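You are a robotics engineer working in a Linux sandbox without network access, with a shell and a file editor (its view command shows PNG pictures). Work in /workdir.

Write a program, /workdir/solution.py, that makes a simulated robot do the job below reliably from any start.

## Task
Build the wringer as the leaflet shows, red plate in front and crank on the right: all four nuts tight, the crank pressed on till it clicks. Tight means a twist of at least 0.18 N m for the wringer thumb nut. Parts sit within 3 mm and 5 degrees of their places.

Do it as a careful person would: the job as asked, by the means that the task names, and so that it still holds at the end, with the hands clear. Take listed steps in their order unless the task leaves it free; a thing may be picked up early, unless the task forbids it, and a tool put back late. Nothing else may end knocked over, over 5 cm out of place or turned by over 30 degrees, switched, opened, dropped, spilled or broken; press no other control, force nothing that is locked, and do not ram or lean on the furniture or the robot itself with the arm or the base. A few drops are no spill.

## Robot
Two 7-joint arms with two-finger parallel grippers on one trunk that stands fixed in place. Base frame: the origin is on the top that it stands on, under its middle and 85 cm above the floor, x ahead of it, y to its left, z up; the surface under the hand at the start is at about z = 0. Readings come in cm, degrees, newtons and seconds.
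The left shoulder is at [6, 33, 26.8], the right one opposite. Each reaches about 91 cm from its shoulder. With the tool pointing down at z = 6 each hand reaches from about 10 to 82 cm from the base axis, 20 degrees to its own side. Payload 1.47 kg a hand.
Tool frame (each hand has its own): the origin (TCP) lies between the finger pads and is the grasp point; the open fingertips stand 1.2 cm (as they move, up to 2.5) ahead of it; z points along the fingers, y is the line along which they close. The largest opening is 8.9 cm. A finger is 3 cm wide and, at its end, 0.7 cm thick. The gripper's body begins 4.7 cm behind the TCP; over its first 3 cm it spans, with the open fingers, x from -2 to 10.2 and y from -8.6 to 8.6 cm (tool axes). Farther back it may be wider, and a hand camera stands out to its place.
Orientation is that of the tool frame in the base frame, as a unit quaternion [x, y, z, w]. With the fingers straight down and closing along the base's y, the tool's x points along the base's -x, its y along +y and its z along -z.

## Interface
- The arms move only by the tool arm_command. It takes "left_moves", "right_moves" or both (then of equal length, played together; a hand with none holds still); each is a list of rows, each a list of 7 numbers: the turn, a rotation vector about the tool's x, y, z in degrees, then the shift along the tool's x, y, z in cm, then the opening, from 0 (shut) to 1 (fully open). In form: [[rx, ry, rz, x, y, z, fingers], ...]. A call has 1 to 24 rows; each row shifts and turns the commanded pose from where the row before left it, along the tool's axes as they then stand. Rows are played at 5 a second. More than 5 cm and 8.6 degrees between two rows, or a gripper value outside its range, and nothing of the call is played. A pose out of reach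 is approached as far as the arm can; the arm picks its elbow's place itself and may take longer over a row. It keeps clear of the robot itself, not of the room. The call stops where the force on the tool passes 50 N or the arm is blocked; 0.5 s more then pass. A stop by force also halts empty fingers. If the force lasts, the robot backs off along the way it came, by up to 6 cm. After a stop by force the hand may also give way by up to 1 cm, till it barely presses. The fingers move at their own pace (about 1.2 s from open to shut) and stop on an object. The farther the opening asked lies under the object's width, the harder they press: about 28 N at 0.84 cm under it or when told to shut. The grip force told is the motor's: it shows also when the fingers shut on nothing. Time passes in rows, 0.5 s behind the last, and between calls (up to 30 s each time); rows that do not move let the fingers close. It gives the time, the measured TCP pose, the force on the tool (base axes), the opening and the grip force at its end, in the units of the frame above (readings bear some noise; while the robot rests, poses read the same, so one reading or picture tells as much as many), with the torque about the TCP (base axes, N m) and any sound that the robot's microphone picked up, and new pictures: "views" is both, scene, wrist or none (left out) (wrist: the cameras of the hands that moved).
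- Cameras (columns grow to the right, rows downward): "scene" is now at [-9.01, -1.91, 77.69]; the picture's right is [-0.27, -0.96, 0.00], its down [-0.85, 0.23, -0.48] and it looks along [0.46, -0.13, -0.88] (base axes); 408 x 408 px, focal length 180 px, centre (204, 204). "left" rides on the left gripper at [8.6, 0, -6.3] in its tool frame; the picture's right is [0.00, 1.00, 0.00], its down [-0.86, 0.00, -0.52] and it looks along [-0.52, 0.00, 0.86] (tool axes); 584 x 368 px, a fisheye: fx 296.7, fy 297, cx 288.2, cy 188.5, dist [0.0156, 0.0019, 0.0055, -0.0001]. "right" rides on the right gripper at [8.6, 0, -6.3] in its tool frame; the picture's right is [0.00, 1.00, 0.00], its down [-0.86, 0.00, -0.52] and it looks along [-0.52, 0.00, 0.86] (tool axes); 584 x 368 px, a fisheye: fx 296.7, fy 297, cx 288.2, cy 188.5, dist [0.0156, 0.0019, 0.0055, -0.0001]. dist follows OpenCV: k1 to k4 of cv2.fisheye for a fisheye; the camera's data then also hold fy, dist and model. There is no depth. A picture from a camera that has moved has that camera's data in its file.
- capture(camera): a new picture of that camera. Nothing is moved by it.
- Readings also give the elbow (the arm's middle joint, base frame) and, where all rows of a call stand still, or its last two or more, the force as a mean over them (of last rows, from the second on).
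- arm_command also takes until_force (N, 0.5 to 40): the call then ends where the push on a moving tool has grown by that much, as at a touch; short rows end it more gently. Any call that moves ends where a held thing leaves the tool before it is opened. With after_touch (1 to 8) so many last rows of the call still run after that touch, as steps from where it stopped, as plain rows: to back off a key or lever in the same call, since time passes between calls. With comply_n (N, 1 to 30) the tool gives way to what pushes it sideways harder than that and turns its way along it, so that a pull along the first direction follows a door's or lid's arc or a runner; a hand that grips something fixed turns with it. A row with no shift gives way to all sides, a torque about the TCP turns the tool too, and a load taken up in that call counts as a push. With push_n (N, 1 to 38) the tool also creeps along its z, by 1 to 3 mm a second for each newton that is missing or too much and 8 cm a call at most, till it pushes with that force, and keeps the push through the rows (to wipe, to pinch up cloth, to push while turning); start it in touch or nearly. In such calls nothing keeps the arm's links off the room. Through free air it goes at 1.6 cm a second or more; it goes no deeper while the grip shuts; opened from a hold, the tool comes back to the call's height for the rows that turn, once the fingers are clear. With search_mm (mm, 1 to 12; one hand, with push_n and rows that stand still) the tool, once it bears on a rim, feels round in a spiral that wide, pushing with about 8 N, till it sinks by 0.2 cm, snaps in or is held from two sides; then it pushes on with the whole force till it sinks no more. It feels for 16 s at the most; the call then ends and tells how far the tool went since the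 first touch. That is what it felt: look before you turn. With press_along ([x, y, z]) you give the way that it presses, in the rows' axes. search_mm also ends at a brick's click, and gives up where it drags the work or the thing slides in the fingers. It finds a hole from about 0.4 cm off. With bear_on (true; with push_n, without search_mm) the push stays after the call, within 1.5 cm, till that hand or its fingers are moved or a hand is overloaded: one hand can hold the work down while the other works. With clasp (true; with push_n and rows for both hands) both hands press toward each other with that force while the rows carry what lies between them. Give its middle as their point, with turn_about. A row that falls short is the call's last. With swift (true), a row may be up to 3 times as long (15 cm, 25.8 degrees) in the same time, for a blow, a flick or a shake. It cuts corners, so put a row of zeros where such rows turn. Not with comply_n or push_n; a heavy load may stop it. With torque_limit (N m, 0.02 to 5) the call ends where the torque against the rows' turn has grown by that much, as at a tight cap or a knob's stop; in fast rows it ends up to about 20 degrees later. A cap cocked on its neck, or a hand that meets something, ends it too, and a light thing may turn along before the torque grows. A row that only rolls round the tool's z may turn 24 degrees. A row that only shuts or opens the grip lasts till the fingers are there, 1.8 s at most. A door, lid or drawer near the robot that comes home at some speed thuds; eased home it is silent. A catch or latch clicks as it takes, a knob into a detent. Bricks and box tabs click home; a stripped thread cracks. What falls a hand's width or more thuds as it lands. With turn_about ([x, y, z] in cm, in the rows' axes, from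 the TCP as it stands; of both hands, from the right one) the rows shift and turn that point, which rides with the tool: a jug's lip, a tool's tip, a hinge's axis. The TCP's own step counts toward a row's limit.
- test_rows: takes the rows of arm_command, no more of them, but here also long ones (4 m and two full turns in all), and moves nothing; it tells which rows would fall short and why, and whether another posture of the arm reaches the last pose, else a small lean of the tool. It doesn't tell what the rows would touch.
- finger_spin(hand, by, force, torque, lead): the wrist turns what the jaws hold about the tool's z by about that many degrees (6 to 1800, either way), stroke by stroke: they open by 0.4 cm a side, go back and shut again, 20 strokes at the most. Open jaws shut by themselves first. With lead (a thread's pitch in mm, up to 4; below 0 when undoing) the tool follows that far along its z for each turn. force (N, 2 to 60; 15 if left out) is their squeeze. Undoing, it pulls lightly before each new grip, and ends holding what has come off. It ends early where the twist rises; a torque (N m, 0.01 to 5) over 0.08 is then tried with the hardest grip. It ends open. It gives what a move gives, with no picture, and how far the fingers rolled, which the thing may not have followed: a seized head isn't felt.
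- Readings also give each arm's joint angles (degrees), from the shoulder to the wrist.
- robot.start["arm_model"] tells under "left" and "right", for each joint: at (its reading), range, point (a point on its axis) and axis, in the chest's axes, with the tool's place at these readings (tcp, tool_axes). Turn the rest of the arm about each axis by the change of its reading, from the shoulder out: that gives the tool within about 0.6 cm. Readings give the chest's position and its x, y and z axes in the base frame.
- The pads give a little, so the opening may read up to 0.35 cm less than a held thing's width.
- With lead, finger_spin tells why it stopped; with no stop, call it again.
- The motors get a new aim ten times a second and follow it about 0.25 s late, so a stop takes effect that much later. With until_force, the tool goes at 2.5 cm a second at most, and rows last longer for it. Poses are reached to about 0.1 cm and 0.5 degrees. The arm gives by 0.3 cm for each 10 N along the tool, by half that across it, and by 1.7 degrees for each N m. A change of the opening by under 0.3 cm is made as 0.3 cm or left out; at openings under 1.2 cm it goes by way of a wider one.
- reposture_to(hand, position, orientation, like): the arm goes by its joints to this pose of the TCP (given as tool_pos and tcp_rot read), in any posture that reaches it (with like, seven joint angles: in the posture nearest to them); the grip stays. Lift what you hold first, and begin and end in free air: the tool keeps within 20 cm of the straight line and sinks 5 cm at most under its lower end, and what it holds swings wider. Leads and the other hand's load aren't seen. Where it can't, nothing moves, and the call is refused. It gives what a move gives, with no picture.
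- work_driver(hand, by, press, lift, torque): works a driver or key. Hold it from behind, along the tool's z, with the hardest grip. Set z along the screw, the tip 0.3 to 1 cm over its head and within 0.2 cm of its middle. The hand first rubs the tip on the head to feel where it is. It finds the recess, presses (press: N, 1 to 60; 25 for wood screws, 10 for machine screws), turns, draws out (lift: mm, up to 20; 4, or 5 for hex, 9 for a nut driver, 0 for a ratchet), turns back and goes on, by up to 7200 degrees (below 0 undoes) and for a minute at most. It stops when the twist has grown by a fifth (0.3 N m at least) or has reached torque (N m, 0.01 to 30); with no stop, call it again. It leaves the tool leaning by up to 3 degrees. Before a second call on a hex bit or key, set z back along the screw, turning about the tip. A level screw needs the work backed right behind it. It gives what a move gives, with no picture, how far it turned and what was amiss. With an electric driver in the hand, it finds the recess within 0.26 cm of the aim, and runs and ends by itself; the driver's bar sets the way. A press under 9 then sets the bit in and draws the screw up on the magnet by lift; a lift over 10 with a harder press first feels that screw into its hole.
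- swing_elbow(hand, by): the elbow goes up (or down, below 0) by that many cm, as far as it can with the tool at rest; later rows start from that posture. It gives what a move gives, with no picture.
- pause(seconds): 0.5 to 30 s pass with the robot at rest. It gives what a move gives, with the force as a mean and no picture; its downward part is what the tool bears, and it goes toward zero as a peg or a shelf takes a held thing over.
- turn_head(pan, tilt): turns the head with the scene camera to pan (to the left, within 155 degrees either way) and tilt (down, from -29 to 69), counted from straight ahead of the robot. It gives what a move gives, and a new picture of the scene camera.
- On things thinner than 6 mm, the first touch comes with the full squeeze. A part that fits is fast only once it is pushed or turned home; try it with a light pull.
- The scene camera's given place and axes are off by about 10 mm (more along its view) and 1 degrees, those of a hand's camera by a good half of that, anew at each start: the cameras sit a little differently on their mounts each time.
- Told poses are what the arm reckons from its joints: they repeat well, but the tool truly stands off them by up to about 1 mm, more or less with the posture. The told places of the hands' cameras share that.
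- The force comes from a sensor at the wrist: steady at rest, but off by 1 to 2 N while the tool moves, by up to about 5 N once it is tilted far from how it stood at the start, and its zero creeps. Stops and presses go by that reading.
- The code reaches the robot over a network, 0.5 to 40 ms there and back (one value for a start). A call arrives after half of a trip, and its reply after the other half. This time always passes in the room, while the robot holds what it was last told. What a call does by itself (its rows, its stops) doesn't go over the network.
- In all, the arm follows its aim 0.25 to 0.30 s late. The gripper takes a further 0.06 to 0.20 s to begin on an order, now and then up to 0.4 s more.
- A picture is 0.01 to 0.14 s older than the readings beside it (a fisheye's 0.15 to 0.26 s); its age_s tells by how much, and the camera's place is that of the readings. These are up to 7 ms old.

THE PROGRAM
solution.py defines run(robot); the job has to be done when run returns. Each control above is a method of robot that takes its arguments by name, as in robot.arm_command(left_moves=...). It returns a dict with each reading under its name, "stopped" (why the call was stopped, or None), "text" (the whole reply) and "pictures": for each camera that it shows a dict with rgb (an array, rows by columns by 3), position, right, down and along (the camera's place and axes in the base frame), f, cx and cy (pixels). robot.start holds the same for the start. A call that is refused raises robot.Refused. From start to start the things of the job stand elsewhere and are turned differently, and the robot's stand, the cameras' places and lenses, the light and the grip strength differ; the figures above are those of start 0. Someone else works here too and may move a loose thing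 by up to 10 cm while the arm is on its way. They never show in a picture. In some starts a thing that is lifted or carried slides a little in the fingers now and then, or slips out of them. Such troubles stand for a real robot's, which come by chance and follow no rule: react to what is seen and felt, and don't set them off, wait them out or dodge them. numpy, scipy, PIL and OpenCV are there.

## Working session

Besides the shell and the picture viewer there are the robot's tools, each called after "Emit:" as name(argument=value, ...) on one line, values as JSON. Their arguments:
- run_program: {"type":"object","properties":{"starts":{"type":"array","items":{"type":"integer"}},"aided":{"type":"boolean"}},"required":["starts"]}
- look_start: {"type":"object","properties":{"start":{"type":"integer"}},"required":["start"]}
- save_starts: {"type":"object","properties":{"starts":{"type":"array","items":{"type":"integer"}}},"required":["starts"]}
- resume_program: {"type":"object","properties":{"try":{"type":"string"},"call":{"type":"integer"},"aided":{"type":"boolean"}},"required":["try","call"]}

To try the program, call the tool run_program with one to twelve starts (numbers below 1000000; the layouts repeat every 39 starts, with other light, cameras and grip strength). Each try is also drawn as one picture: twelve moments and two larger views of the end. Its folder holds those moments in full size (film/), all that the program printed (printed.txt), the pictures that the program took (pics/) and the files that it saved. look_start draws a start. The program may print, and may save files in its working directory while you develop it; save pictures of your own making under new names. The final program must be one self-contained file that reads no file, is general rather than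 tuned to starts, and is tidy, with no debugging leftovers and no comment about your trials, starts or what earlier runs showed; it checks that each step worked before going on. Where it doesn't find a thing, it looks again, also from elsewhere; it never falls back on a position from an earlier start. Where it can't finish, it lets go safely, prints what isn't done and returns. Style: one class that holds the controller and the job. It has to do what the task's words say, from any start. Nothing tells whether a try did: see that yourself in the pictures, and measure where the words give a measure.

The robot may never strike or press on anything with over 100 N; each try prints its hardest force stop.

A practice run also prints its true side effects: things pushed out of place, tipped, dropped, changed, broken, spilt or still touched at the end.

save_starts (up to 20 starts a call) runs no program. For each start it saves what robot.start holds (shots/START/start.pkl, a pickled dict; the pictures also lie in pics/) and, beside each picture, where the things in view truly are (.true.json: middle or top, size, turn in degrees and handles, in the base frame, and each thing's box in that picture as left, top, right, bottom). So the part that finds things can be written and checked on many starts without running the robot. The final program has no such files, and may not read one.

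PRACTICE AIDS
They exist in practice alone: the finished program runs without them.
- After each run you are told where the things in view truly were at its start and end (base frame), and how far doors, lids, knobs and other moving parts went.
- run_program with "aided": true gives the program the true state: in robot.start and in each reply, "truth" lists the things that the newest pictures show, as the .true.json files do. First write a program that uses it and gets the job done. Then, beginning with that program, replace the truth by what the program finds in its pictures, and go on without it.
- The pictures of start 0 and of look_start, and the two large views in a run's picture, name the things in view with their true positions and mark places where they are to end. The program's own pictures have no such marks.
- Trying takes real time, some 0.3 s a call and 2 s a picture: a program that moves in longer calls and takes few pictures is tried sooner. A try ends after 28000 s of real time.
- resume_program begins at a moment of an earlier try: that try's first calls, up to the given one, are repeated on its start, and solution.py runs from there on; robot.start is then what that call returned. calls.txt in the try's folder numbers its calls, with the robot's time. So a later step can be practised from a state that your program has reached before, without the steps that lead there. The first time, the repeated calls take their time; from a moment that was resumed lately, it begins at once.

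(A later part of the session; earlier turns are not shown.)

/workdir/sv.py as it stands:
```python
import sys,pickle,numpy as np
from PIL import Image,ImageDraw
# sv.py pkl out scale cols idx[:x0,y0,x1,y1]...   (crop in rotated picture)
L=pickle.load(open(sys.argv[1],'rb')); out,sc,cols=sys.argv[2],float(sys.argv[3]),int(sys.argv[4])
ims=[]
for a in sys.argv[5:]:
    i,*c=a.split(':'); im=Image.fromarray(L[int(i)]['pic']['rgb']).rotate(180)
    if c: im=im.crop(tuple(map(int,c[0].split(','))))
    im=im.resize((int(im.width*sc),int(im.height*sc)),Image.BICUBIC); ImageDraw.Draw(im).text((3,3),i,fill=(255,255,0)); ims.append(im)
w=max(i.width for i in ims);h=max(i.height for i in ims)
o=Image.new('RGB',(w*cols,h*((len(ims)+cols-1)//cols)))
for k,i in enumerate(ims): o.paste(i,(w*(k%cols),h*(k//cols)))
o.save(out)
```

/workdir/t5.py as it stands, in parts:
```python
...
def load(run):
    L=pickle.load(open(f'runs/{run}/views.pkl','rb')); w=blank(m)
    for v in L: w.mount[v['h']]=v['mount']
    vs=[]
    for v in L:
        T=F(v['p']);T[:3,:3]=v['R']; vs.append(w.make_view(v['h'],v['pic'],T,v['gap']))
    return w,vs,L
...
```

```bash
cd /workdir; head -n 21 runs/016_start12/printed.txt; python sv.py runs/016_start12/views.pkl v/a.png 1.5 3 2:110,0,460,260 3:110,0,460,260 4:110,0,460,260 5:110,0,460,260 6:110,0,460,260 7:110,0,460,300
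```

```text
 [384|v0] found [ 0.  0. -0.  0. -0.  0.] e0.80 h0.00 t0.84 s0.97 [ 0.07  0.11 -0.  ]
 [391|v0] down  [ 0.05 -2.64  1.96]
 [394|v1] gripped  right 2.19 2.19 [ 0.1  0.2 -1.3] [-0.07  0.17  0.  ]
 [394|v1] in hand [ 0.02  0.01 -0.07  0.03  0.44 -0.  ] e0.70 h0.00 t0.59 s0.62
 [396|v2] in hand [ 0.   -0.01 -0.07  0.05  0.23 -0.13] e0.69 h0.00 t0.60 s0.62
 [396|v2] stub [ 0.35  0.05  0.    0.   -0.    0.  ] e0.75 h0.00 t0.00 s1.00
 [402|v3] in hand [ 0.01  0.01 -0.06  0.07  0.33 -0.13] e0.68 h0.00 t0.60 s0.62
 [402|v3] stub [ 0.03 -0.02  0.05  0.   -0.   -0.  ] e0.89 h0.00 t0.00 s0.91
0 [-0.07 -1.86 -0.04] [-0.  -0.1  0. ] [-0.04, 0.15, 0.01] 2.19
1 [ 0.03 -1.66  0.  ] [ 0.2 -0.   0.1] [-0.05, 0.18, 0.01] 2.19
2 [-0.05 -1.53  0.  ] [ 0.2  -0.11 -0.1 ] [-0.03, 0.17, 0.0] 2.19
3 [-0.03 -1.43 -0.04] [ 0.1 -0.1  0. ] [-0.03, 0.14, 0.01] 2.19
4 [ 0.02 -1.35  0.04] [ 0.3  -0.11  0.  ] [-0.04, 0.19, -0.01] 2.19
5 [ 0.01 -1.23  0.03] [0.4  0.09 0.1 ] [-0.03, 0.17, 0.0] 2.19
6 [-0.01 -1.11  0.02] [ 1.38 -0.93  1.1 ] [-0.03, 0.13, -0.03] 2.19
7 [-0.06 -0.98  0.03] [ 0.89 -0.22  1.1 ] [-0.04, 0.15, -0.02] 2.19
8 [-0.01 -0.88  0.01] [-0.11 -0.2   0.6 ] [-0.05, 0.15, 0.01] 2.19
9 [-0.04 -0.75  0.03] [ 1.39 -0.33  0.8 ] [-0.05, 0.14, -0.03] 2.19
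10 [-0.02 -0.61  0.02] [-0.52 -0.58  1.1 ] [-0.06, 0.17, 0.02] 2.19
11 [-0.04 -0.47  0.01] [0.2 0.2 0.9] [-0.08, 0.16, 0.01] 2.19
12 [-0.01 -0.39  0.02] [-0.22 -0.59  1.2 ] [-0.05, 0.2, 0.02] 2.19
```

View /workdir/v/a.png

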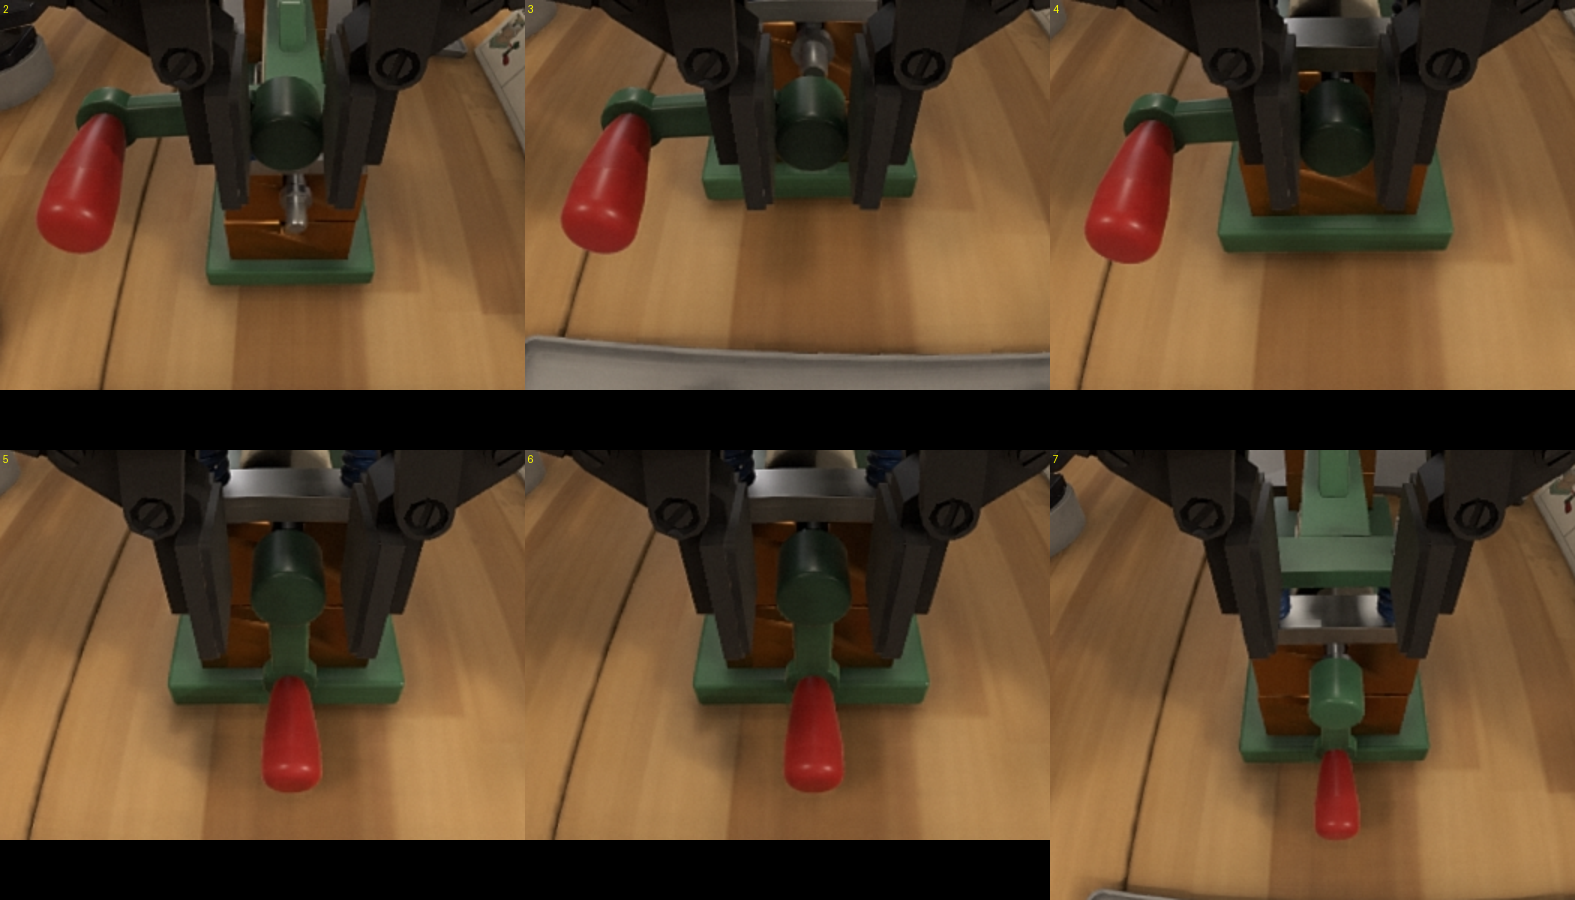

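```bash
cd /workdir && python sv.py runs/010_start12/views.pkl v/a.png 0.9 3 1 2 3 9 10 11 21 22 23; python - <<'EOF'
import pickle,numpy as np
s=pickle.load(open('shots/12/start.pkl','rb'))
m=s['arm_model']['right']
for k,v in m.items(): print(k,v)
EOF
```

```text
at [68.38, -46.9, -53.19, 133.8, -36.36, 80.96, -147.47]
range [[-175.0, 175.0], [-116.0, 118.0], [-175.0, 175.0], [-3.0, 181.0], [-175.0, 175.0], [-95.0, 178.0], [-175.0, 175.0]]
point [[6.0, -33.0, 0.0], [6.0, -33.0, 0.0], [-1.88, -52.89, 20.02], [2.82, -52.44, 22.32], [34.62, -37.57, 23.11], [34.62, -37.57, 23.11], [41.03, -33.49, 13.41]]
axis [[0.0, 0.0, 1.0], [-0.9297, 0.3684, 0.0], [-0.269, -0.6788, 0.6833], [-0.3555, 0.7293, 0.5846], [0.8323, 0.5316, -0.1571], [-0.5384, 0.8427, -0.0011], [0.0005, -0.001, -1.0]]
slides [False, False, False, False, False, False, False]
tcp [41.04, -33.5, -1.57]
tool_axes [[-1.0, -0.0008, -0.0005], [-0.0008, 1.0, -0.001], [0.0005, -0.001, -1.0]]
```

View /workdir/v/a.png

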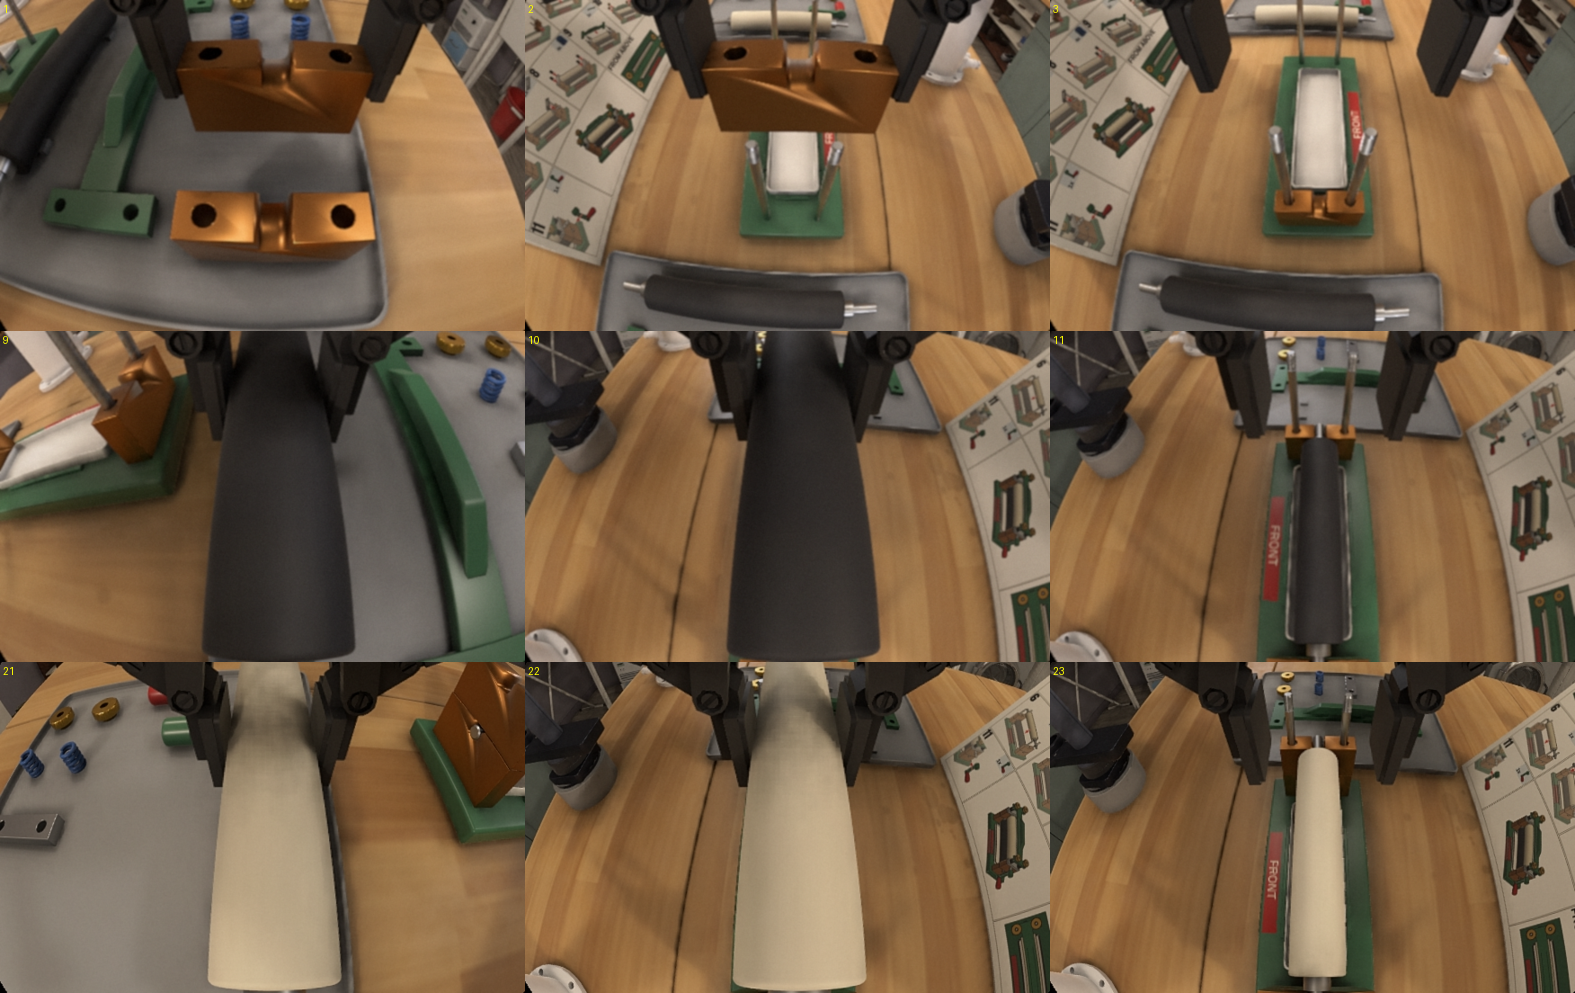

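```bash
cd /workdir && python sv.py runs/010_start12/views.pkl v/a.png 2.2 3 38:170,40,450,300 39:170,40,450,300 46:170,40,450,300 47:170,40,450,300 30:150,20,430,280 31:150,40,430,300
```

```text
(no output)
```

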